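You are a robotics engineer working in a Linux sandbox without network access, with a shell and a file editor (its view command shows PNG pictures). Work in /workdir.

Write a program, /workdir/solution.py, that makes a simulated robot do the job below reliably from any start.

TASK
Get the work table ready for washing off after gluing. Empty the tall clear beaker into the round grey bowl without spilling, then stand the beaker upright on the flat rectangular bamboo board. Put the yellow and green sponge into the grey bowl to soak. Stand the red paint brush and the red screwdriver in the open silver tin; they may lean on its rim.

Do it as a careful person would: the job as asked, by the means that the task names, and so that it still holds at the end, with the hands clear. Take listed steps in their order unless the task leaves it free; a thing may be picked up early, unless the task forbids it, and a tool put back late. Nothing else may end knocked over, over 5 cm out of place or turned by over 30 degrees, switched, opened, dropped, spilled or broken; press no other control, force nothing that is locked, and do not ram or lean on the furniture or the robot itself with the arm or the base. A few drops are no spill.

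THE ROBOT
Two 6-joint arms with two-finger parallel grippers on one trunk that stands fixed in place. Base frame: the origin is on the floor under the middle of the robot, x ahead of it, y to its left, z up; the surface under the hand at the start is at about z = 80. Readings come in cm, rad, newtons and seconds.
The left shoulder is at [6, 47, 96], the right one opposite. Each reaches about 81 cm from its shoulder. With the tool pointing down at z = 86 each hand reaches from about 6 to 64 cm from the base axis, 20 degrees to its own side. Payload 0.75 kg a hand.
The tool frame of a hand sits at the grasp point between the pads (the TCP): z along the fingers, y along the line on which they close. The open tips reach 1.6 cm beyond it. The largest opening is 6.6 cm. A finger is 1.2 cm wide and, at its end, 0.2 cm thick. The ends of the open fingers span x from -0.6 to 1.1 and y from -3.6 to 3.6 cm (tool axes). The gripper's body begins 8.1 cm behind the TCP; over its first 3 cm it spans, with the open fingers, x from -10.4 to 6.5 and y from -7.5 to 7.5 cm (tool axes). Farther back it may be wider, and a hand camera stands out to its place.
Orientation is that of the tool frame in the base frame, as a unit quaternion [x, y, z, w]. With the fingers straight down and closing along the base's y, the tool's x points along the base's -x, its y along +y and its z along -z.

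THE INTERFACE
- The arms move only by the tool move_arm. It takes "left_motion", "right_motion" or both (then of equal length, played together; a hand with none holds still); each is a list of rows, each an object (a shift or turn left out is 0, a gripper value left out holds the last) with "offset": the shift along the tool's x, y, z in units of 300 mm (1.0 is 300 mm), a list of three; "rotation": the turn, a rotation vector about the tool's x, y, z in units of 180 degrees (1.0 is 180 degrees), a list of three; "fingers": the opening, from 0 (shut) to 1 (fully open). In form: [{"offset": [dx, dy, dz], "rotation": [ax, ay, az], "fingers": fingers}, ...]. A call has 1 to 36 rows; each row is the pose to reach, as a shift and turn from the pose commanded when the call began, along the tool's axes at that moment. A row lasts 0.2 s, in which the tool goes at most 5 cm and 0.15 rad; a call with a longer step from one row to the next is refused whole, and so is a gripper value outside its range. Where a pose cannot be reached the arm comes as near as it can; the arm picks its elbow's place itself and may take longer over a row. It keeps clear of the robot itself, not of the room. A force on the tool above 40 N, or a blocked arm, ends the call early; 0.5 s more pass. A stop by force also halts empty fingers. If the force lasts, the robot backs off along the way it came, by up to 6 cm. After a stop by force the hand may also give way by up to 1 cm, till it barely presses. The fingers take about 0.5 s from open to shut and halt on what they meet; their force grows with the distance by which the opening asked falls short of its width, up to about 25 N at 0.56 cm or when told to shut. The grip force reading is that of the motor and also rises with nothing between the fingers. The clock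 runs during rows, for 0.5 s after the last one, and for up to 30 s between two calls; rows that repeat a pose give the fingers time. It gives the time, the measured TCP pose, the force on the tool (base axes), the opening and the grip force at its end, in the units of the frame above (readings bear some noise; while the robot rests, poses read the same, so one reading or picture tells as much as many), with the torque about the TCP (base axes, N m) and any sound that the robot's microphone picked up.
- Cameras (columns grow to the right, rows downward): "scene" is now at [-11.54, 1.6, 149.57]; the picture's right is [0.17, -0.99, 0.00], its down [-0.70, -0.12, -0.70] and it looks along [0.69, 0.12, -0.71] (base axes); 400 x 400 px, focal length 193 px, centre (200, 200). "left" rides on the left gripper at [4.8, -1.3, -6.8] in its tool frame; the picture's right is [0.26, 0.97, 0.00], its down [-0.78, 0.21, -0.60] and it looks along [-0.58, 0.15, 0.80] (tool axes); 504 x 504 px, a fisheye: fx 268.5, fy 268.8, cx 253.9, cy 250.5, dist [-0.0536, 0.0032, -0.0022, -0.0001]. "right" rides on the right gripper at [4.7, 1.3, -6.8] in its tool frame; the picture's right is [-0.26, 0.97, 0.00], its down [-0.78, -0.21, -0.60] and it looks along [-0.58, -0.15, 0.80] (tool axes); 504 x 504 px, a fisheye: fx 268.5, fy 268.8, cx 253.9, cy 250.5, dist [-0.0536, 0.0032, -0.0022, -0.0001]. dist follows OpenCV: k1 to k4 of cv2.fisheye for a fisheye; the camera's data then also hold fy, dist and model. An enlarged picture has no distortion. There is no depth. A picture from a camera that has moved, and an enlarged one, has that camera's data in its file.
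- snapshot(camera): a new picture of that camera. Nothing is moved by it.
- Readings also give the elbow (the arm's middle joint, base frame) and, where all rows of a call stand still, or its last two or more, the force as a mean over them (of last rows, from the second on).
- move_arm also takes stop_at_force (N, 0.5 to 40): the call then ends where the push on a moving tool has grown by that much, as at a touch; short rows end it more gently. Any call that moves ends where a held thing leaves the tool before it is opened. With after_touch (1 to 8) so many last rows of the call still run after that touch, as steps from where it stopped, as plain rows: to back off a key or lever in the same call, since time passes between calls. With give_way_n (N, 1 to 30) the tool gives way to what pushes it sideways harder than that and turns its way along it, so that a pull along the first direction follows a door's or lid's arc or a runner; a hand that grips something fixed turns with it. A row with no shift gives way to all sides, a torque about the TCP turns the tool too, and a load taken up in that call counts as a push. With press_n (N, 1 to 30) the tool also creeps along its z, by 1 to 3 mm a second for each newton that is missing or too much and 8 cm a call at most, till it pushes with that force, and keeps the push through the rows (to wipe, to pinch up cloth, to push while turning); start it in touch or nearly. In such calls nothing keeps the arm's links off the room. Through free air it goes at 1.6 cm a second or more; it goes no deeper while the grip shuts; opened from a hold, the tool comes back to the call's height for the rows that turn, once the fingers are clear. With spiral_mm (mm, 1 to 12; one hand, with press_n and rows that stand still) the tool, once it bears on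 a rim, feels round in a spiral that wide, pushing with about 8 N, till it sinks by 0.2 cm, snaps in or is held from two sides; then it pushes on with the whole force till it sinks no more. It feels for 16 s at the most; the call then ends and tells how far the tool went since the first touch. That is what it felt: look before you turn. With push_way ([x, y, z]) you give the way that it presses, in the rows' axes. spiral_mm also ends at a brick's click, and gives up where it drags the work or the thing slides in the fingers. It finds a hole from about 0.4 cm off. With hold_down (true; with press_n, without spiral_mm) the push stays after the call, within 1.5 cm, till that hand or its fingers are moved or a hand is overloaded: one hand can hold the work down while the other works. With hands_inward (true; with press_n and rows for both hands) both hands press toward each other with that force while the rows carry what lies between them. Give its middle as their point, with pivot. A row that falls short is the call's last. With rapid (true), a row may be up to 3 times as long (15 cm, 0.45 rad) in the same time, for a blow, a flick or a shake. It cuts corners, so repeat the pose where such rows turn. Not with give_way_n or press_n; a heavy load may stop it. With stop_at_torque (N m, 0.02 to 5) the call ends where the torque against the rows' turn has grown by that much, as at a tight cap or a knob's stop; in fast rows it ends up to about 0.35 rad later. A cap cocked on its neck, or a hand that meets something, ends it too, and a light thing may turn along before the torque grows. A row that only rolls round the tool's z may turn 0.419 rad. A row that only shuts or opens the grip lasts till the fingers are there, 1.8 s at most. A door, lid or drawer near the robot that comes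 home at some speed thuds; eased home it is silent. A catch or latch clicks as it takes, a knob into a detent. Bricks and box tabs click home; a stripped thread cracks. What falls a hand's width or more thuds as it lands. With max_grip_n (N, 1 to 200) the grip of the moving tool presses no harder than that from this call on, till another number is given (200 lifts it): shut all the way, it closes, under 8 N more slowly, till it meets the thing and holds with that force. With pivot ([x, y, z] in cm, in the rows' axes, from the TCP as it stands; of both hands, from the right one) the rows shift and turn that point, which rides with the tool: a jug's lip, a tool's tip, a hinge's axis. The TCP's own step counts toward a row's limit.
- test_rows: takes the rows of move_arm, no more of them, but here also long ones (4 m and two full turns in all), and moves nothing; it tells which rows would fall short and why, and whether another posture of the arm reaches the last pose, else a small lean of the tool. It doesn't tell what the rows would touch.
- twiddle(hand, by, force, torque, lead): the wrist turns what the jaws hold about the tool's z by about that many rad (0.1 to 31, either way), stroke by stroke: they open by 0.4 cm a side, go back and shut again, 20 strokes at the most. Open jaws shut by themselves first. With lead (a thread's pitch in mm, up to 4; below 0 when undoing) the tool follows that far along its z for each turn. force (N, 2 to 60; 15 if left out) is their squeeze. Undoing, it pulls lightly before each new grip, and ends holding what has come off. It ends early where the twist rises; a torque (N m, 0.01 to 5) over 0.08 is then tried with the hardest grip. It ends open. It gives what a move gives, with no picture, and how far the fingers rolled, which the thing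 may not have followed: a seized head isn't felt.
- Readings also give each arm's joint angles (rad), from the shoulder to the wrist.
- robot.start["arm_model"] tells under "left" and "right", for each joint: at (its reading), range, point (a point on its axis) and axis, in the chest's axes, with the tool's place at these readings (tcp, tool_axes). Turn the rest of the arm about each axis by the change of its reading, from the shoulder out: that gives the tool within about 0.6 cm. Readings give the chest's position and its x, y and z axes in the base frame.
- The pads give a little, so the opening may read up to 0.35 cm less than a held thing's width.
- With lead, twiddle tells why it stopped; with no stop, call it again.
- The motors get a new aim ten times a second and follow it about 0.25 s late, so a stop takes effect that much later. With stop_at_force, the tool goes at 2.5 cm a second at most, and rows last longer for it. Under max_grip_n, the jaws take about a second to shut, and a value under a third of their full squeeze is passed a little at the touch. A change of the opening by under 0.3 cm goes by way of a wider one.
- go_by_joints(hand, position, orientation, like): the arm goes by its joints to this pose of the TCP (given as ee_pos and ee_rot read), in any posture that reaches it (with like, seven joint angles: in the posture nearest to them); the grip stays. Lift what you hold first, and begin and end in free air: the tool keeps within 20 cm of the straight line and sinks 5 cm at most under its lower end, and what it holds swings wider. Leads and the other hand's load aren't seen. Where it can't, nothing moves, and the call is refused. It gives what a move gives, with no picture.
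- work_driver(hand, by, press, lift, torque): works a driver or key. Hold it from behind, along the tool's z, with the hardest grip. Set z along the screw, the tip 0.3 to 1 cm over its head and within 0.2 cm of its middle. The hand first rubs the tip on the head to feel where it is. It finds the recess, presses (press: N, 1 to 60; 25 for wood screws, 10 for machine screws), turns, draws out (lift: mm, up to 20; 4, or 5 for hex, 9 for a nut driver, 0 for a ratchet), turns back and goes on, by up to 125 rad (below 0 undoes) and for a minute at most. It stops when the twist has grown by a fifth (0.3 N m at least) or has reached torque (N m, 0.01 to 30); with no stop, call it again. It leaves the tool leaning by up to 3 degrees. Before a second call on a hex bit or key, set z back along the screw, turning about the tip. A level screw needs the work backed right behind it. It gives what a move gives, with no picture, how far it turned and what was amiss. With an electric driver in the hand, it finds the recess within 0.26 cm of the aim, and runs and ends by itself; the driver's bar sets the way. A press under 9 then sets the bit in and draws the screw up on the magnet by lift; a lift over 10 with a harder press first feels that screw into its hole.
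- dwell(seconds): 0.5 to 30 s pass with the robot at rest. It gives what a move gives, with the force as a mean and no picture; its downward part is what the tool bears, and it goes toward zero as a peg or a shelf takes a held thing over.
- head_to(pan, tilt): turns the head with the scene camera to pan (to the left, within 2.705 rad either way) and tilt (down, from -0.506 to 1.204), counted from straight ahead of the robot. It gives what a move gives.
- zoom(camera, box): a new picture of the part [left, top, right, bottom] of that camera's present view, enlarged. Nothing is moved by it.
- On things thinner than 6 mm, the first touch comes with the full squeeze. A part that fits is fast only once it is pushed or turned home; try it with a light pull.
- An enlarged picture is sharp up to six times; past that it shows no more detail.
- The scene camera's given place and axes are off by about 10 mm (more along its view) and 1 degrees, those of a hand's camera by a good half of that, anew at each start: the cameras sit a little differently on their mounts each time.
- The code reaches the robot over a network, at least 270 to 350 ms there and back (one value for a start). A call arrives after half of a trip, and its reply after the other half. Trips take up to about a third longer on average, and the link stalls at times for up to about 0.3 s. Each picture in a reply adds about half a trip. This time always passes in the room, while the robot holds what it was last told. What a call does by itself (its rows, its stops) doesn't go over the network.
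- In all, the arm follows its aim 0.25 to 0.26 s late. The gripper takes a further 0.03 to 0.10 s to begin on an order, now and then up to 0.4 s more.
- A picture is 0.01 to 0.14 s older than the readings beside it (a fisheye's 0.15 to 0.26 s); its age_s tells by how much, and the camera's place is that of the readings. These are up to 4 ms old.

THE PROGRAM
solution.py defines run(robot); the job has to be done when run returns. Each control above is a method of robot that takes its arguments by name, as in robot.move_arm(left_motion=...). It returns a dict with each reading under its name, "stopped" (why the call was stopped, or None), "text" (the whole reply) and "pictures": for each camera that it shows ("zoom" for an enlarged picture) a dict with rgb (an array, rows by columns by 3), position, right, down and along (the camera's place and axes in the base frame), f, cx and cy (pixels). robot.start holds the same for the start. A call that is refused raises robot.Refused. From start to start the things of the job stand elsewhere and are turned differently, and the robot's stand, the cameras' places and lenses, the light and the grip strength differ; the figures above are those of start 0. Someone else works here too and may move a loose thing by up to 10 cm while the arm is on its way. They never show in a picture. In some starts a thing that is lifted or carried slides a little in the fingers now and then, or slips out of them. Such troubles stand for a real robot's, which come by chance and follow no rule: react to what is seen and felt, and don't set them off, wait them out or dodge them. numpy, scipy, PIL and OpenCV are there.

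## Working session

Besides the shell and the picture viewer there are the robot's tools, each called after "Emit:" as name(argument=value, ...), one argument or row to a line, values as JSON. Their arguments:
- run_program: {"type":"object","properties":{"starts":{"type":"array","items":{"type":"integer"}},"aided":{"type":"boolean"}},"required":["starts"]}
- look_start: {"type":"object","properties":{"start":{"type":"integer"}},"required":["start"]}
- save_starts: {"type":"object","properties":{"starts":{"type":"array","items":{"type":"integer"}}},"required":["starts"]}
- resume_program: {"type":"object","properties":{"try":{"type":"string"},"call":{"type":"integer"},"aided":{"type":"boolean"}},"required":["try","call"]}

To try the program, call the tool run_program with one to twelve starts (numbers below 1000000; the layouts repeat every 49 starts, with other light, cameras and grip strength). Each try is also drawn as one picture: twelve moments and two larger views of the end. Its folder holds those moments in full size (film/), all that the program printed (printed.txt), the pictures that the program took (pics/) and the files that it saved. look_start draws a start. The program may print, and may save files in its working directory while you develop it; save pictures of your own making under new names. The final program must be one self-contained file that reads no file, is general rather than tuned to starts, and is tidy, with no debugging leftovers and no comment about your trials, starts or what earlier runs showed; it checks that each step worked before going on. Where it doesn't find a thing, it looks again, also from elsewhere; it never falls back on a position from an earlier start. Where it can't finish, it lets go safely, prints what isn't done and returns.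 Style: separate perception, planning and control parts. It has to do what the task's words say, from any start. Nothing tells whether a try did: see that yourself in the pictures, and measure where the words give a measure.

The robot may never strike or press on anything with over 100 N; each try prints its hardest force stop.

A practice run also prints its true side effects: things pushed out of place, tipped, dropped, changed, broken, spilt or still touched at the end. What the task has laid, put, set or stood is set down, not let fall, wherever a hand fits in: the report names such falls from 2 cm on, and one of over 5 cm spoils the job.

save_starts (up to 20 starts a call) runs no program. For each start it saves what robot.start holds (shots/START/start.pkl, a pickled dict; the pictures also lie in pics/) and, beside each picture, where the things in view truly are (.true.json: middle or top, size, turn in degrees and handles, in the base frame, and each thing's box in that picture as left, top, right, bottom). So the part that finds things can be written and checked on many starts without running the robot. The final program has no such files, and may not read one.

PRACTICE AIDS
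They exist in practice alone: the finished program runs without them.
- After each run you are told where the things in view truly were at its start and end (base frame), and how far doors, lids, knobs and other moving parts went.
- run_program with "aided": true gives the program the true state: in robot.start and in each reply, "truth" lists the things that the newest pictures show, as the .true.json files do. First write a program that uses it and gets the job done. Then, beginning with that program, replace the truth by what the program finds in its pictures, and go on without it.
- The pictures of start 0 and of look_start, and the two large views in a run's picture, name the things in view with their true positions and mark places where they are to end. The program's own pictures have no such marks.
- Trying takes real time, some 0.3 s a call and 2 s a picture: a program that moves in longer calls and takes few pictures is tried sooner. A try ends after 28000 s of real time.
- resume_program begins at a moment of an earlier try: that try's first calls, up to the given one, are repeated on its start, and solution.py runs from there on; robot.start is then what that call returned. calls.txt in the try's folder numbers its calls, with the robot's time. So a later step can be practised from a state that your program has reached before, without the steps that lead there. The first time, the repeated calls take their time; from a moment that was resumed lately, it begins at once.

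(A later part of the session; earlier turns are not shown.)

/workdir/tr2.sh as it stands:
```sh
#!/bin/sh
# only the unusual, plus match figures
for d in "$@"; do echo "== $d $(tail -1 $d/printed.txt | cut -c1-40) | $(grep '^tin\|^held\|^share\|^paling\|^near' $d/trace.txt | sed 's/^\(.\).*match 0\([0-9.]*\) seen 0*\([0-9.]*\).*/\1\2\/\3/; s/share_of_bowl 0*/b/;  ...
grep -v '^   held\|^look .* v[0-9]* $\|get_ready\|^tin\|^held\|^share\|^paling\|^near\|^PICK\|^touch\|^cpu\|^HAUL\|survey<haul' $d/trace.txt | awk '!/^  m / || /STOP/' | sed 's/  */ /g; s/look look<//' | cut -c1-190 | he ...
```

Emit:
run_program(
  starts=[2038,2044,2047,2049,2052,2053,2055,2056,2018,2020,2022,312],
)

```text
start 2038: the program ran to its end; ended at 368 s after 196 calls; force stops 0; side effects: none; picture: runs/049_start2038/film.png
truly, at the start (base frame, cm): tall plastic beaker middle [34.1, 16.2, 86.0], turned -174.0 degrees; grey water bowl middle [55.0, 20.0, 83.0], turned -90.0 degrees; bamboo panel middle [38.8, 37.5, 80.9], turned 93.0 degrees; sponge middle [40.9, 3.3, 81.6]; paint brush middle [36.2, -28.8, 80.6], turned -56.0 degrees; brush tin middle [51.3, -12.3, 84.2], turned -43.0 degrees; red screwdriver middle [52.9, -44.3, 81.1], turned -55.0 degrees; short walnut brace middle [65.0, -32.0, 81.5], turned -74.0 degrees; blue shop rag middle [70.1, -49.3, 80.1], its own corners [[58.3, -40.7, 80.1], [60.9, -60.0, 80.1], [80.4, -57.5, 80.2], [77.9, -38.3, 80.2]], 100% lying open; maple glue block middle [62.0, 0.0, 81.6], turned 0.0 degrees
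truly, at the end (base frame, cm): tall plastic beaker middle [38.9, 38.1, 87.9], turned -148.0 degrees; grey water bowl middle [55.0, 20.0, 83.0], turned -90.0 degrees; bamboo panel middle [38.8, 37.5, 80.9], turned 93.0 degrees; sponge middle [55.4, 20.0, 82.0]; paint brush middle [54.3, -10.5, 88.0], turned -147.0 degrees; brush tin middle [52.2, -11.8, 84.2], turned -41.0 degrees; red screwdriver middle [52.2, -12.1, 86.6], turned -147.0 degrees; front parallel clamp handle middle [31.4, 62.7, 84.4], turned to 0.0 degrees (shut -2880.0, open 2880.0); front parallel clamp release button middle [26.1, 67.4, 84.4], slid to -0.0 (shut 0.0, open 0.5); side parallel clamp jaw middle [22.1, 72.3, 88.6], slid to 62.63 (shut 0.0, open 66.0)
truly, parts that move: front parallel clamp handle turns from -2880 (shut) to 2880 (open) degrees: 0 at the start, 0 to 0 on the way, 0 at the end; front parallel clamp release button slides from 0 (shut) to 5 (open) mm: -0 at the start, -0 to -0 on the way, -0 at the end; side parallel clamp jaw slides from 0 (shut) to 660 (open) mm: 626.3 at the start, 626.3 to 626.3 on the way, 626.3 at the end; green trigger clamp jaw slides from 0 (shut) to 150 (open) mm: 120 at the start, 120 to 120 on the way, 120 at the end; green trigger clamp trigger turns from 0 (shut) to 22 (open) degrees: -0 at the start, -0 to -0 on the way, -0 at the end; green trigger clamp release button slides from 0 (shut) to 5 (open) mm: -0 at the start, -0 to -0 on the way, -0 at the end; front parallel clamp jaw slides from 0 (shut) to 600 (open) mm: 444.8 at the start, 444.8 to 444.8 on the way, 444.8 at the end; vice jaw slides from 0 (shut) to 80 (open) mm: -0 at the start, -0 to -0 on the way, -0 at the end
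Trouble: the fingers shut without the paint brush between them.
The job is done.

start 2044: the program ran to its end; ended at 1094 s after 696 calls; force stops 0; side effects: none; picture: runs/049_start2044/film.png
truly, at the start (base frame, cm): tall plastic beaker middle [34.4, 24.8, 86.0], turned 12.0 degrees; grey water bowl middle [55.0, 30.0, 83.0], turned -90.0 degrees; bamboo panel middle [37.6, 49.7, 80.9], turned 90.0 degrees; sponge middle [49.9, 7.3, 81.6]; paint brush middle [35.7, -2.2, 80.6], turned -38.0 degrees; brush tin middle [49.8, -13.9, 84.2], turned -55.0 degrees; red screwdriver middle [34.9, -21.2, 81.1], turned -148.0 degrees
truly, at the end (base frame, cm): tall plastic beaker middle [34.4, 24.8, 86.0], turned 12.0 degrees; grey water bowl middle [55.0, 30.0, 83.0], turned -90.0 degrees; bamboo panel middle [37.6, 49.7, 80.9], turned 90.0 degrees; sponge middle [49.9, 7.3, 81.6]; paint brush middle [35.7, -2.2, 80.6], turned -38.0 degrees; brush tin middle [49.8, -13.9, 84.2], turned -55.0 degrees; grey sander stand middle [71.7, 181.6, 37.5], turned -90.0 degrees; red screwdriver middle [34.9, -21.2, 81.1], turned -148.0 degrees; long trigger clamp release button middle [26.3, 76.7, 108.1], slid to -0.0 (shut 0.0, open 0.5); long trigger clamp trigger middle [26.3, 78.7, 112.8], turned to -0.0 degrees (shut 0.0, open 22.0)
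truly, parts that move: long trigger clamp trigger turns from 0 (shut) to 22 (open) degrees: -0 at the start, -0 to -0 on the way, -0 at the end; long trigger clamp release button slides from 0 (shut) to 5 (open) mm: -0 at the start, -0 to -0 on the way, -0 at the end; green trigger clamp jaw slides from 0 (shut) to 150 (open) mm: 120 at the start, 120 to 120 on the way, 120 at the end; green trigger clamp trigger turns from 0 (shut) to 22 (open) degrees: -0 at the start, -0 to -0 on the way, -0 at the end
Trouble: the beaker keeps moving.
Trouble: the beaker keeps moving.
Trouble: the beaker keeps moving.
Trouble: the beaker keeps moving.
Trouble: the beaker keeps moving.
Not done: empty the beaker into the bowl; stand the beaker on the board; put the sponge into the bowl; stand the paint brush in the tin; stand the screwdriver in the tin; see that everything has stayed in place.

start 2047: the program ran to its end; ended at 413 s after 206 calls; force stops 0; side effects: none; picture: runs/049_start2047/film.png
truly, at the start (base frame, cm): tall plastic beaker middle [37.2, 15.3, 86.0], turned -82.0 degrees; grey water bowl middle [55.0, 20.0, 83.0], turned -90.0 degrees; bamboo panel middle [44.9, 39.3, 80.9], turned 14.0 degrees; sponge middle [51.9, -2.6, 81.6]; paint brush middle [37.7, -8.0, 80.6], turned -112.0 degrees; brush tin middle [51.8, -17.2, 84.2], turned 153.0 degrees; grey sander stand middle [71.8, 171.6, 37.5], turned -90.0 degrees; red screwdriver middle [48.8, -29.2, 81.1], turned -16.0 degrees; front parallel clamp handle middle [31.5, 62.6, 84.4], turned to 0.0 degrees (shut -2880.0, open 2880.0); front parallel clamp release button middle [26.2, 67.3, 84.4], slid to -0.0 (shut 0.0, open 0.5); side parallel clamp jaw middle [22.1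, 72.2, 88.6], slid to 62.63 (shut 0.0, open 66.0); front parallel clamp jaw middle [27.1, 72.5, 84.4], slid to 44.48 (shut 0.0, open 60.0); side parallel clamp handle middle [12.3, 76.7, 88.7], turned to -0.0 degrees (shut -2880.0, open 2880.0); long trigger clamp trigger middle [26.5, 68.6, 112.8], turned to -0.0 degrees (shut 0.0, open 22.0); long trigger clamp jaw middle [26.4, 72.8, 107.8], slid to 44.48 (shut 0.0, open 61.0); short trigger clamp middle [23.5, 81.5, 84.3], turned -61.0 degrees
truly, at the end (base frame, cm): tall plastic beaker middle [44.9, 38.8, 87.9], turned -45.0 degrees; grey water bowl middle [55.0, 20.0, 83.0], turned -90.0 degrees; bamboo panel middle [44.9, 39.3, 80.9], turned 14.0 degrees; sponge middle [54.9, 19.4, 82.0]; paint brush middle [54.5, -15.1, 88.0], turned -139.0 degrees; brush tin middle [52.6, -16.7, 84.2], turned 153.0 degrees; grey sander stand middle [71.8, 171.6, 37.5], turned -90.0 degrees; red screwdriver middle [53.1, -17.5, 86.5], turned -160.0 degrees; long trigger clamp release button middle [26.5, 66.6, 108.1], slid to -0.0 (shut 0.0, open 0.5); long trigger clamp jaw middle [26.4, 72.8, 107.8], slid to 44.48 (shut 0.0, open 61.0); front parallel clamp handle middle [31.5, 62.6, 84.4], turned to 0.0 degrees (shut -2880.0, open 2880.0); side parallel clamp jaw middle [22.1, 72.2, 88.6], slid to 62.63 (shut 0.0, open 66.0)
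truly, parts that move: front parallel clamp handle turns from -2880 (shut) to 2880 (open) degrees: 0 at the start, 0 to 0 on the way, 0 at the end; front parallel clamp release button slides from 0 (shut) to 5 (open) mm: -0 at the start, -0 to -0 on the way, -0 at the end; side parallel clamp jaw slides from 0 (shut) to 660 (open) mm: 626.3 at the start, 626.3 to 626.3 on the way, 626.3 at the end; front parallel clamp jaw slides from 0 (shut) to 600 (open) mm: 444.8 at the start, 444.8 to 444.8 on the way, 444.8 at the end; side parallel clamp handle turns from -2880 (shut) to 2880 (open) degrees: -0 at the start, -0 to -0 on the way, -0 at the end; long trigger clamp trigger turns from 0 (shut) to 22 (open) degrees: -0 at the start, -0 to -0 on the way, -0 at the end; long trigger clamp jaw slides from 0 (shut) to 610 (open) mm: 444.8 at the start, 444.8 to 444.8 on the way, 444.8 at the end; long trigger clamp release button slides from 0 (shut) to 5 (open) mm: -0 at the start, -0 to -0 on the way, -0 at the end
Trouble: the screwdriver is no longer between the fingers.
The job is done.

start 2049: the program ran to its end; ended at 331 s after 174 calls; force stops 0; side effects: none; picture: runs/049_start2049/film.png
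truly, at the start (base frame, cm): tall plastic beaker middle [36.9, 20.6, 86.0], turned 22.0 degrees; grey water bowl middle [55.0, 25.0, 83.0], turned -90.0 degrees; bamboo panel middle [46.0, 45.0, 80.9], turned 6.0 degrees; sponge middle [47.0, 4.2, 81.6]; paint brush middle [39.8, -18.9, 80.6], turned 83.0 degrees; brush tin middle [51.3, -16.6, 84.2], turned 83.0 degrees; red screwdriver middle [37.9, -37.5, 81.1], turned -128.0 degrees
truly, at the end (base frame, cm): tall plastic beaker middle [46.0, 44.4, 87.9], turned 60.0 degrees; grey water bowl middle [55.0, 25.0, 83.0], turned -90.0 degrees; bamboo panel middle [46.0, 45.0, 80.9], turned 6.0 degrees; sponge middle [55.6, 24.8, 82.0]; paint brush middle [53.7, -14.4, 87.9], turned -136.0 degrees; brush tin middle [52.0, -16.1, 84.2], turned 82.0 degrees; red screwdriver middle [52.4, -16.8, 86.4], turned -164.0 degrees; front parallel clamp handle middle [31.3, 67.7, 84.4], turned to 0.0 degrees (shut -2880.0, open 2880.0)
truly, parts that move: long trigger clamp jaw slides from 0 (shut) to 610 (open) mm: 444.8 at the start, 444.8 to 444.8 on the way, 444.8 at the end; front parallel clamp handle turns from -2880 (shut) to 2880 (open) degrees: 0 at the start, 0 to 0 on the way, 0 at the end; green trigger clamp jaw slides from 0 (shut) to 150 (open) mm: 120 at the start, 120 to 120 on the way, 120 at the end; green trigger clamp trigger turns from 0 (shut) to 22 (open) degrees: -0 at the start, -0 to -0 on the way, -0 at the end; green trigger clamp release button slides from 0 (shut) to 5 (open) mm: -0 at the start, -0 to -0 on the way, -0 at the end; front parallel clamp release button slides from 0 (shut) to 5 (open) mm: -0 at the start, -0 to -0 on the way, -0 at the end
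The job is done.

start 2052: the program ran to its end; ended at 346 s after 182 calls; force stops 0; side effects: none; picture: runs/049_start2052/film.png
truly, at the start (base frame, cm): tall plastic beaker middle [36.1, 22.7, 86.0], turned 88.0 degrees; grey water bowl middle [55.0, 30.0, 83.0], turned -90.0 degrees; bamboo panel middle [37.3, 43.4, 80.9], turned 96.0 degrees; sponge middle [48.5, 6.5, 81.6]; paint brush middle [38.0, -13.6, 80.6], turned 87.0 degrees; brush tin middle [49.8, -11.2, 84.2], turned 152.0 degrees; grey sander stand middle [71.7, 181.6, 37.5], turned -90.0 degrees; red screwdriver middle [51.7, -20.4, 81.1], turned 175.0 degrees; maple glue block middle [62.0, 10.0, 81.6], turned 0.0 degrees
truly, at the end (base frame, cm): tall plastic beaker middle [37.4, 43.0, 87.9], turned 129.0 degrees; grey water bowl middle [55.0, 30.0, 83.0], turned -90.0 degrees; bamboo panel middle [37.3, 43.4, 80.9], turned 96.0 degrees; sponge middle [55.3, 31.2, 82.7]; paint brush middle [51.3, -8.8, 88.2], turned -119.0 degrees; brush tin middle [50.1, -11.0, 84.2], turned 152.0 degrees; red screwdriver middle [51.3, -12.6, 87.0], turned -7.0 degrees
truly, parts that move: long trigger clamp trigger turns from 0 (shut) to 22 (open) degrees: -0 at the start, -0 to -0 on the way, -0 at the end; green trigger clamp jaw slides from 0 (shut) to 150 (open) mm: 120 at the start, 120 to 120 on the way, 120 at the end; green trigger clamp trigger turns from 0 (shut) to 22 (open) degrees: -0 at the start, -0 to -0 on the way, -0 at the end; green trigger clamp release button slides from 0 (shut) to 5 (open) mm: -0 at the start, -0 to -0 on the way, -0 at the end; front parallel clamp handle turns from -2880 (shut) to 2880 (open) degrees: 0 at the start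, 0 to 0 on the way, 0 at the end; front parallel clamp release button slides from 0 (shut) to 5 (open) mm: -0 at the start, -0 to -0 on the way, -0 at the end; front parallel clamp jaw slides from 0 (shut) to 600 (open) mm: 444.9 at the start, 444.9 to 444.9 on the way, 444.9 at the end
The job is done.

start 2053: the program ran to its end; ended at 347 s after 172 calls; force stops 0; side effects: none; picture: runs/049_start2053/film.png
truly, at the start (base frame, cm): tall plastic beaker middle [42.2, 12.3, 86.0], turned -19.0 degrees; grey water bowl middle [60.0, 20.0, 83.0], turned -90.0 degrees; bamboo panel middle [49.3, 38.3, 80.9], turned -15.0 degrees; sponge middle [46.8, -0.9, 81.6]; paint brush middle [42.3, -17.8, 80.6], turned -163.0 degrees; brush tin middle [57.3, -20.2, 84.2], turned 29.0 degrees; grey sander stand middle [76.7, 171.6, 37.5], turned -90.0 degrees; red screwdriver middle [53.9, -33.1, 81.1], turned 41.0 degrees
truly, at the end (base frame, cm): tall plastic beaker middle [49.1, 38.1, 87.9], turned -61.0 degrees; grey water bowl middle [60.0, 20.0, 83.0], turned -90.0 degrees; bamboo panel middle [49.3, 38.3, 80.9], turned -15.0 degrees; sponge middle [60.7, 21.0, 82.0]; paint brush middle [60.2, -18.8, 88.0], turned -153.0 degrees; brush tin middle [58.0, -19.9, 84.2], turned 29.0 degrees; grey sander stand middle [76.7, 171.6, 37.5], turned -90.0 degrees; red screwdriver middle [58.1, -20.3, 86.5], turned -161.0 degrees; front parallel clamp handle middle [36.3, 62.7, 84.4], turned to 0.0 degrees (shut -2880.0, open 2880.0); side parallel clamp jaw middle [27.0, 72.4, 88.6], slid to 62.63 (shut 0.0, open 66.0)
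truly, parts that move: long trigger clamp release button slides from 0 (shut) to 5 (open) mm: -0 at the start, -0 to -0 on the way, -0 at the end; long trigger clamp trigger turns from 0 (shut) to 22 (open) degrees: -0 at the start, -0 to -0 on the way, -0 at the end; long trigger clamp jaw slides from 0 (shut) to 610 (open) mm: 444.8 at the start, 444.8 to 444.8 on the way, 444.8 at the end; front parallel clamp handle turns from -2880 (shut) to 2880 (open) degrees: 0 at the start, 0 to 0 on the way, 0 at the end; side parallel clamp release button slides from 0 (shut) to 5 (open) mm: -0 at the start, -0 to -0 on the way, -0 at the end; front parallel clamp release button slides from 0 (shut) to 5 (open) mm: -0 at the start, -0 to -0 on the way, -0 at the end; side parallel clamp jaw slides from 0 (shut) to 660 (open) mm: 626.3 at the start, 626.3 to 626.3 on the way, 626.3 at the end; green trigger clamp jaw slides from 0 (shut) to 150 (open) mm: 120 at the start, 120 to 120 on the way, 120 at the end
The job is done.

start 2055: the program ran to its end; ended at 372 s after 181 calls; force stops 0; side effects: none; picture: runs/049_start2055/film.png
truly, at the start (base frame, cm): tall plastic beaker middle [44.9, 19.8, 86.0], turned -125.0 degrees; grey water bowl middle [60.0, 20.0, 83.0], turned -90.0 degrees; bamboo panel middle [58.2, 39.6, 80.9], turned 84.0 degrees; sponge middle [54.6, 0.9, 81.6]; paint brush middle [50.9, -21.5, 80.6], turned -4.0 degrees; brush tin middle [46.9, -12.2, 84.2], turned 9.0 degrees; grey sander stand middle [76.8, 171.6, 37.5], turned -90.0 degrees; red screwdriver middle [44.3, -39.5, 81.1], turned -100.0 degrees
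truly, at the end (base frame, cm): tall plastic beaker middle [58.9, 40.1, 87.9], turned 46.0 degrees; grey water bowl middle [59.9, 19.9, 83.0], turned -90.0 degrees; bamboo panel middle [58.2, 39.6, 80.9], turned 84.0 degrees; sponge middle [60.2, 19.0, 82.0]; paint brush middle [48.9, -10.2, 87.9], turned -136.0 degrees; brush tin middle [47.2, -12.0, 84.2], turned 10.0 degrees; red screwdriver middle [47.2, -12.1, 86.6], turned -141.0 degrees; front parallel clamp handle middle [36.3, 62.7, 84.4], turned to 0.0 degrees (shut -2880.0, open 2880.0); side parallel clamp jaw middle [27.0, 72.4, 88.6], slid to 62.63 (shut 0.0, open 66.0)
truly, parts that move: long trigger clamp jaw slides from 0 (shut) to 610 (open) mm: 444.8 at the start, 444.8 to 444.8 on the way, 444.8 at the end; front parallel clamp handle turns from -2880 (shut) to 2880 (open) degrees: 0 at the start, 0 to 0 on the way, 0 at the end; front parallel clamp release button slides from 0 (shut) to 5 (open) mm: -0 at the start, -0 to -0 on the way, -0 at the end; side parallel clamp release button slides from 0 (shut) to 5 (open) mm: -0 at the start, -0 to -0 on the way, -0 at the end; side parallel clamp jaw slides from 0 (shut) to 660 (open) mm: 626.3 at the start, 626.3 to 626.3 on the way, 626.3 at the end; green trigger clamp jaw slides from 0 (shut) to 150 (open) mm: 120 at the start, 120 to 120 on the way, 120 at the end; green trigger clamp trigger turns from 0 (shut) to 22 (open) degrees: -0 at the start, -0 to -0 on the way, -0 at the end; green trigger clamp release button slides from 0 (shut) to 5 (open) mm: -0 at the start, -0 to -0 on the way, -0 at the end
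The job is done.

start 2056: the program ran to its end; ended at 342 s after 173 calls; force stops 0; side effects: none; picture: runs/049_start2056/film.png
truly, at the start (base frame, cm): tall plastic beaker middle [36.7, 18.0, 86.0], turned -43.0 degrees; grey water bowl middle [55.0, 25.0, 83.0], turned -90.0 degrees; bamboo panel middle [39.5, 45.0, 80.9], turned -85.0 degrees; sponge middle [39.0, 5.0, 81.6]; paint brush middle [36.4, -7.0, 80.6], turned 11.0 degrees; brush tin middle [50.9, -18.8, 84.2], turned -23.0 degrees; red screwdriver middle [50.8, -38.9, 81.1], turned -88.0 degrees; maple glue block middle [62.0, 5.0, 81.6], turned 0.0 degrees
truly, at the end (base frame, cm): tall plastic beaker middle [39.4, 45.0, 87.9], turned -5.0 degrees; grey water bowl middle [55.0, 25.0, 83.0], turned -90.0 degrees; bamboo panel middle [39.5, 45.0, 80.9], turned -85.0 degrees; sponge middle [54.9, 24.2, 82.0]; paint brush middle [53.1, -17.1, 87.9], turned -145.0 degrees; brush tin middle [51.2, -18.6, 84.2], turned -23.0 degrees; red screwdriver middle [50.7, -18.2, 86.5], turned -138.0 degrees; front parallel clamp handle middle [31.3, 67.7, 84.4], turned to 0.0 degrees (shut -2880.0, open 2880.0)
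truly, parts that move: front parallel clamp handle turns from -2880 (shut) to 2880 (open) degrees: 0 at the start, 0 to 0 on the way, 0 at the end; green trigger clamp jaw slides from 0 (shut) to 150 (open) mm: 120 at the start, 120 to 120 on the way, 120 at the end; green trigger clamp trigger turns from 0 (shut) to 22 (open) degrees: -0 at the start, -0 to -0 on the way, -0 at the end; green trigger clamp release button slides from 0 (shut) to 5 (open) mm: -0 at the start, -0 to -0 on the way, -0 at the end; front parallel clamp release button slides from 0 (shut) to 5 (open) mm: -0 at the start, -0 to -0 on the way, -0 at the end; front parallel clamp jaw slides from 0 (shut) to 600 (open) mm: 444.9 at the start, 444.9 to 444.9 on the way, 444.9 at the end; side parallel clamp jaw slides from 0 (shut) to 660 (open) mm: 626.3 at the start, 626.3 to 626.3 on the way, 626.3 at the end; vice jaw slides from 0 (shut) to 80 (open) mm: -0 at the start, -0 to -0 on the way, -0 at the end
The job is done.

start 2018: the program ran to its end; ended at 361 s after 179 calls; force stops 0; side effects: none; picture: runs/049_start2018/film.png
truly, at the start (base frame, cm): tall plastic beaker middle [37.5, 9.1, 86.0], turned 120.0 degrees; grey water bowl middle [55.0, 20.0, 83.0], turned -90.0 degrees; bamboo panel middle [36.4, 36.9, 80.9], turned 92.0 degrees; sponge middle [50.0, 5.7, 81.6]; paint brush middle [39.2, -17.7, 80.6], turned -122.0 degrees; brush tin middle [51.0, -17.6, 84.2], turned -166.0 degrees; grey sander stand middle [71.8, 171.6, 37.5], turned -90.0 degrees; red screwdriver middle [47.6, -33.9, 81.1], turned 19.0 degrees; short walnut brace middle [65.0, -32.0, 81.5], turned -74.0 degrees; blue shop rag middle [70.1, -49.3, 80.1], its own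 corners [[58.3, -40.7, 80.1], [60.9, -60.0, 80.1], [80.4, -57.5, 80.2], [77.9, -38.3, 80.2]], 100% lying open
truly, at the end (base frame, cm): tall plastic beaker middle [36.8, 36.9, 87.9], turned 91.0 degrees; grey water bowl middle [55.0, 19.9, 83.0], turned -90.0 degrees; bamboo panel middle [36.4, 36.9, 80.9], turned 92.0 degrees; sponge middle [54.6, 18.7, 82.0]; paint brush middle [53.9, -16.5, 88.0], turned -161.0 degrees; brush tin middle [51.6, -17.3, 84.2], turned -167.0 degrees; grey sander stand middle [71.8, 171.6, 37.5], turned -90.0 degrees; red screwdriver middle [51.1, -16.4, 86.5], turned -142.0 degrees; front parallel clamp handle middle [31.4, 62.6, 84.4], turned to 0.0 degrees (shut -2880.0, open 2880.0); side parallel clamp jaw middle [22.1, 72.3, 88.6], slid to 62.63 (shut 0.0, open 66.0)
truly, parts that move: long trigger clamp jaw slides from 0 (shut) to 610 (open) mm: 444.8 at the start, 444.8 to 444.8 on the way, 444.8 at the end; front parallel clamp handle turns from -2880 (shut) to 2880 (open) degrees: 0 at the start, 0 to 0 on the way, 0 at the end; front parallel clamp release button slides from 0 (shut) to 5 (open) mm: -0 at the start, -0 to -0 on the way, -0 at the end; side parallel clamp release button slides from 0 (shut) to 5 (open) mm: -0 at the start, -0 to -0 on the way, -0 at the end; side parallel clamp jaw slides from 0 (shut) to 660 (open) mm: 626.3 at the start, 626.3 to 626.3 on the way, 626.3 at the end; green trigger clamp jaw slides from 0 (shut) to 150 (open) mm: 120 at the start, 120 to 120 on the way, 120 at the end; green trigger clamp trigger turns from 0 (shut) to 22 (open) degrees: -0 at the start, -0 to -0 on the way, -0 at the end; green trigger clamp release button slides from 0 (shut) to 5 (open) mm: -0 at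 the start, -0 to -0 on the way, -0 at the end
The job is done.

start 2020: the program ran to its end; ended at 349 s after 172 calls; force stops 0; side effects: none; picture: runs/049_start2020/film.png
truly, at the start (base frame, cm): tall plastic beaker middle [34.5, 15.1, 86.0], turned 37.0 degrees; grey water bowl middle [55.0, 20.0, 83.0], turned -90.0 degrees; bamboo panel middle [50.3, 39.8, 80.9], turned 99.0 degrees; sponge middle [48.3, -0.7, 81.6]; paint brush middle [42.9, -18.5, 80.6], turned -82.0 degrees; brush tin middle [53.9, -14.0, 84.2], turned -170.0 degrees; red screwdriver middle [51.2, -30.3, 81.1], turned 64.0 degrees; short walnut brace middle [65.0, -32.0, 81.5], turned -74.0 degrees; blue shop rag middle [70.1, -49.3, 80.1], its own corners [[58.3, -40.7, 80.1], [60.9, -60.0, 80.1], [80.4, -57.5, 80.2], [77.9, -38.3, 80.2]], 100% lying open
truly, at the end (base frame, cm): tall plastic beaker middle [50.4, 39.3, 87.9], turned 87.0 degrees; grey water bowl middle [54.6, 20.2, 83.0], turned -92.0 degrees; bamboo panel middle [50.3, 39.8, 80.9], turned 99.0 degrees; sponge middle [55.4, 20.3, 82.0]; paint brush middle [57.0, -12.4, 88.0], turned -151.0 degrees; brush tin middle [54.8, -13.6, 84.2], turned -169.0 degrees; grey sander stand middle [71.8, 171.6, 37.5], turned -90.0 degrees; red screwdriver middle [55.0, -14.0, 86.5], turned -156.0 degrees; front parallel clamp handle middle [31.6, 62.4, 84.4], turned to 0.0 degrees (shut -2880.0, open 2880.0); side parallel clamp jaw middle [22.2, 72.0, 88.6], slid to 62.63 (shut 0.0, open 66.0)
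truly, parts that move: long trigger clamp release button slides from 0 (shut) to 5 (open) mm: -0 at the start, -0 to -0 on the way, -0 at the end; long trigger clamp trigger turns from 0 (shut) to 22 (open) degrees: -0 at the start, -0 to -0 on the way, -0 at the end; long trigger clamp jaw slides from 0 (shut) to 610 (open) mm: 444.8 at the start, 444.8 to 444.8 on the way, 444.8 at the end; front parallel clamp handle turns from -2880 (shut) to 2880 (open) degrees: 0 at the start, 0 to 0 on the way, 0 at the end; front parallel clamp release button slides from 0 (shut) to 5 (open) mm: -0 at the start, -0 to -0 on the way, -0 at the end; side parallel clamp release button slides from 0 (shut) to 5 (open) mm: -0 at the start, -0 to -0 on the way, -0 at the end; side parallel clamp jaw slides from 0 (shut) to 660 (open) mm: 626.3 at the start, 626.3 to 626.3 on the way, 626.3 at the end; green trigger clamp jaw slides from 0 (shut) to 150 (open) mm: 120 at the start, 120 to 120 on the way, 120 at the end
The job is done.

start 2022: the program ran to its end; ended at 347 s after 178 calls; force stops 0; side effects: none; picture: runs/049_start2022/film.png
truly, at the start (base frame, cm): tall plastic beaker middle [41.3, 20.2, 86.0], turned 127.0 degrees; grey water bowl middle [60.0, 25.0, 83.0], turned -90.0 degrees; bamboo panel middle [54.2, 42.9, 80.9], turned -7.0 degrees; sponge middle [52.5, 3.1, 81.6]; paint brush middle [43.0, 2.1, 80.6], turned -91.0 degrees; brush tin middle [54.4, -14.4, 84.2], turned -155.0 degrees; grey sander stand middle [76.7, 176.6, 37.5], turned -90.0 degrees; red screwdriver middle [45.2, -29.4, 81.1], turned -177.0 degrees
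truly, at the end (base frame, cm): tall plastic beaker middle [53.7, 43.1, 87.9], turned -176.0 degrees; grey water bowl middle [60.1, 25.1, 83.0], turned -90.0 degrees; bamboo panel middle [54.2, 42.9, 80.9], turned -7.0 degrees; sponge middle [60.7, 25.6, 82.0]; paint brush middle [57.2, -13.6, 87.9], turned -163.0 degrees; brush tin middle [54.9, -14.2, 84.2], turned -155.0 degrees; grey sander stand middle [76.7, 176.6, 37.5], turned -90.0 degrees; red screwdriver middle [54.4, -13.4, 86.5], turned -135.0 degrees
truly, parts that move: long trigger clamp trigger turns from 0 (shut) to 22 (open) degrees: -0 at the start, -0 to -0 on the way, -0 at the end; long trigger clamp jaw slides from 0 (shut) to 610 (open) mm: 444.8 at the start, 444.8 to 444.8 on the way, 444.8 at the end; green trigger clamp jaw slides from 0 (shut) to 150 (open) mm: 120 at the start, 120 to 120 on the way, 120 at the end; green trigger clamp trigger turns from 0 (shut) to 22 (open) degrees: -0 at the start, -0 to -0 on the way, -0 at the end; green trigger clamp release button slides from 0 (shut) to 5 (open) mm: -0 at the start, -0 to -0 on the way, -0 at the end; front parallel clamp handle turns from -2880 (shut) to 2880 (open) degrees: 0 at the start, 0 to 0 on the way, 0 at the end; front parallel clamp release button slides from 0 (shut) to 5 (open) mm: -0 at the start, -0 to -0 on the way, -0 at the end
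The job is done.

start 312: the program ran to its end; ended at 411 s after 235 calls; force stops 0; side effects: none; picture: runs/049_start312/film.png
truly, at the start (base frame, cm): tall plastic beaker middle [36.3, 18.2, 86.0], turned -107.0 degrees; grey water bowl middle [55.0, 25.0, 83.0], turned -90.0 degrees; bamboo panel middle [45.7, 42.4, 80.9], turned 7.0 degrees; sponge middle [40.6, 4.5, 81.6]; paint brush middle [36.5, -4.9, 80.6], turned -4.0 degrees; brush tin middle [53.0, -11.4, 84.2], turned -116.0 degrees; red screwdriver middle [45.8, -25.5, 81.1], turned 102.0 degrees; maple glue block middle [62.0, 5.0, 81.6], turned 0.0 degrees
truly, at the end (base frame, cm): tall plastic beaker middle [46.8, 42.5, 87.9], turned -66.0 degrees; grey water bowl middle [55.9, 25.3, 83.0], turned -88.0 degrees; bamboo panel middle [45.7, 42.4, 80.9], turned 7.0 degrees; sponge middle [56.3, 24.7, 82.0]; paint brush middle [55.8, -9.8, 87.8], turned -150.0 degrees; brush tin middle [53.8, -10.9, 84.2], turned -115.0 degrees; red screwdriver middle [53.7, -11.3, 86.6], turned -148.0 degrees; front parallel clamp handle middle [31.3, 67.7, 84.4], turned to 0.0 degrees (shut -2880.0, open 2880.0)
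truly, parts that move: front parallel clamp handle turns from -2880 (shut) to 2880 (open) degrees: 0 at the start, 0 to 0 on the way, 0 at the end; long trigger clamp jaw slides from 0 (shut) to 610 (open) mm: 444.8 at the start, 444.8 to 444.8 on the way, 444.8 at the end; green trigger clamp jaw slides from 0 (shut) to 150 (open) mm: 120 at the start, 120 to 120 on the way, 120 at the end; green trigger clamp trigger turns from 0 (shut) to 22 (open) degrees: -0 at the start, -0 to -0 on the way, -0 at the end; green trigger clamp release button slides from 0 (shut) to 5 (open) mm: -0 at the start, -0 to -0 on the way, -0 at the end
The job is done.
```

```bash
cd /workdir; ./tr2.sh runs/049_*
```

```text
== runs/049_start2018 The job is done. | p.36 n.97/.71 n.97/.71 b1.0 b.99 h.71/.87 t.83/.56 h.78/.74 t.87/.37 t.80/.44 b1.0 p.37  cpu 23
== runs/049_start2020 The job is done. | p.51 n.96/.93 n.97/.95 b1.0 b1.0 h.68/.86 t.84/.56 h.77/.68 t.64/.54 t.62/.49 b1.0 p.5  cpu 22
== runs/049_start2022 The job is done. | p.48 n.95/.87 n.96/.86 b1.0 b1.0 h.79/.65 t.82/.57 h.79/.64 t.76/.42 t.80/.43 b1.0 p.49  cpu 23
weak paint brush v22 0.02 0.99
unmoved<pick_up v22 [('paint brush', [40.5, -3.4, 80.6], -92)]
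== runs/049_start2038 The job is done. | p.5 n.95/.93 b1.0 b1.0 h.82/.71 t.83/.53 h.86/.76 h.90/.71 t.79/.48 t.72/.46 b1.0 p.49  cpu 20
TROUBLE the fingers shut without the paint brush between them
survey<recover v23 [('paint brush', [37.8, -37.4, 80.6], -52)]
== runs/049_start2044 Not done: empty the beaker into the bowl |  cpu 95
survey<search_by_head v13 [('beaker', [34.6, 24.9, 86.0], 0)]
weak beaker v19 0.37 1.00
stayed<pick_up v19 [('beaker', None)]
found beaker 0.71 1.00
survey<search_by_head v20 [('beaker', [34.6, 24.9, 86.0], 0)]
weak beaker v26 0.37 1.00
stayed<pick_up v26 [('beaker', None)]
found beaker 0.70 1.00
survey<search_by_head v27 [('beaker', [34.6, 24.9, 86.0], 0)]
weak beaker v33 0.37 1.00
stayed<pick_up v33 [('beaker', None)]
found beaker 0.72 1.00
== runs/049_start2047 The job is done. | p.51 b1.0 b1.0 h.71/.81 t.80/.63 h.86/.67 t.72/.59 t.73/.47 b1.0 p.51  cpu 41
no hand calibration
no hand calibration
 m r 305.6 move<shift<pick_up [ 44.1 -27.9 85.4] err [0.2 0.17 0.26] F [-1. -2. 1.] w 0.0 24.4 sp 43.7 STOP stopped in row 8 (right hand): the held thing left the tool; 
TROUBLE the screwdriver is no longer between the fingers
survey<recover v38 [('screwdriver', [49.0, -29.5, 81.1], -20)]
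== runs/049_start2049 The job is done. | p.53 n.97/.78 b1.0 b1.0 h.64/.96 h.72/.91 t.84/.53 h.69/.87 h.78/.82 t.72/.57 t.75/.39 b1.0 p.51  cpu 22
== runs/049_start2052 The job is done. | p.52 n.98/.98 n.97/.98 b1.0 b1.0 h.75/.78 t.81/.55 h.68/.61 t.71/.52 t.82/.55 b1.0 p.52  cpu 21
weak screwdriver v27 0.48 0.47
== runs/049_start2053 The job is done. | p.48 n.95/.73 b1.0 b1.0 h.68/.73 t.83/.62 h.83/.62 t.84/.54 t.83/.47 b1.0 p.48  cpu 25
== runs/049_start2055 The job is done. | p.52 n.96/.56 n.96/.57 b1.0 b1.0 h.72/.78 t.82/.56 h.77/.68 t.71/.50 t.73/.40 b1.0 p.52  cpu 26
== runs/049_start2056 The job is done. | p.5 n.98/.91 n.97/.93 b1.0 b1.0 h.70/.89 t.76/.63 h.82/.67 t.88/.41 t.77/.41 b1.0 p.49  cpu 18
no hand calibration
== runs/049_start312 The job is done. | p.44 n.97/.72 b1.0 b1.0 h.73/.82 t.83/.55 h.77/.72 t.77/.46 t.73/.44 b.99 p.43  cpu 29
found bowl 0.80 1.00
found beaker 0.78 1.00
look search_by_hand<need<take v25 [('beaker', [36.2, 18.6, 86.0], 0), ('bowl', [56.5, 25.9, 83.0], 0)]
found board 0.71 1.00
look search_by_hand<need<take v35 [('board', [46.6, 42.9, 81.0], 5)]
weak screwdriver v56 0.45 0.77
unmoved<pick_up v56 [('screwdriver', None)]
found screwdriver 0.78 0.48
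unmoved<pick_up v57 [('screwdriver', [47.1, -31.2, 81.1], -76)]
unmoved<bring v61 [('screwdriver', [45.9, -25.7, 81.1], 101)]
weak tin v81 0.67 0.50
```

```bash
cd /workdir; ls; wc -l src/*; ls runs/049_start2044 runs/049_start2044/pics | head -120
```

```text
__pycache__
build.sh
ctx.sh
dev
lay.py
lay2.py
mont.py
pics
runs
shots
solution.py
src
start0
tr.sh
tr2.sh
   74 src/a_geometry.py
  194 src/b_models.py
  162 src/c_camera.py
  185 src/d_find.py
  116 src/e_scene.py
  149 src/e_z_eyes.py
  350 src/f_plan.py
  168 src/g_control.py
  381 src/h_job.py
 1779 total
runs/049_start2044:
calls.txt
film
film.png
fix.npy
pics
printed.txt
solution.py
trace.txt
v01_look.jpg
v02_look.jpg
v03_look.jpg
v04_look.jpg
v05_look.jpg
v06_look.jpg
v07_look.jpg
v08_look.jpg
v09_look.jpg
v100_look.jpg
v101_look.jpg
v102_look.jpg
v103_look.jpg
v104_look.jpg
v105_look.jpg
v106_look.jpg
v107_look.jpg
v108_look.jpg
v109_look.jpg
v10_look.jpg
v110_look.jpg
v111_look.jpg
v112_look.jpg
v113_look.jpg
v114_look.jpg
v115_look.jpg
v116_look.jpg
v117_look.jpg
v118_look.jpg
v119_look.jpg
v11_look.jpg
v120_look.jpg
v121_look.jpg
v122_look.jpg
v123_look.jpg
v124_look.jpg
v125_look.jpg
v126_look.jpg
v127_look.jpg
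v128_look.jpg
v129_look.jpg
v12_look.jpg
v130_look.jpg
v131_look.jpg
v132_look.jpg
v133_look.jpg
v134_look.jpg
v135_look.jpg
v136_look.jpg
v137_look.jpg
v138_look.jpg
v139_look.jpg
v13_look.jpg
v140_look.jpg
v141_look.jpg
v142_look.jpg
v143_look.jpg
v144_look.jpg
v145_look.jpg
v146_look.jpg
v147_look.jpg
v148_look.jpg
v149_look.jpg
v14_look.jpg
v150_look.jpg
v151_look.jpg
v152_look.jpg
v153_look.jpg
v154_look.jpg
v155_look.jpg
v156_look.jpg
v157_look.jpg
v158_look.jpg
v159_look.jpg
v15_look.jpg
v160_look.jpg
v161_look.jpg
v162_look.jpg
v163_look.jpg
v164_look.jpg
v165_look.jpg
v166_look.jpg
v167_look.jpg
v168_look.jpg
v169_look.jpg
v16_look.jpg
v170_look.jpg
v171_look.jpg
v172_look.jpg
v173_look.jpg
v174_look.jpg
v175_look.jpg
v176_look.jpg
v177_look.jpg
v178_look.jpg
v179_look.jpg
v17_look.jpg
v180_look.jpg
v181_look.jpg
v182_look.jpg
v183_look.jpg
v184_look.jpg
v185_look.jpg
v186_look.jpg
v187_look.jpg
v188_look.jpg
v189_look.jpg
v18_look.jpg
v190_look.jpg
v191_look.jpg
v192_look.jpg
```

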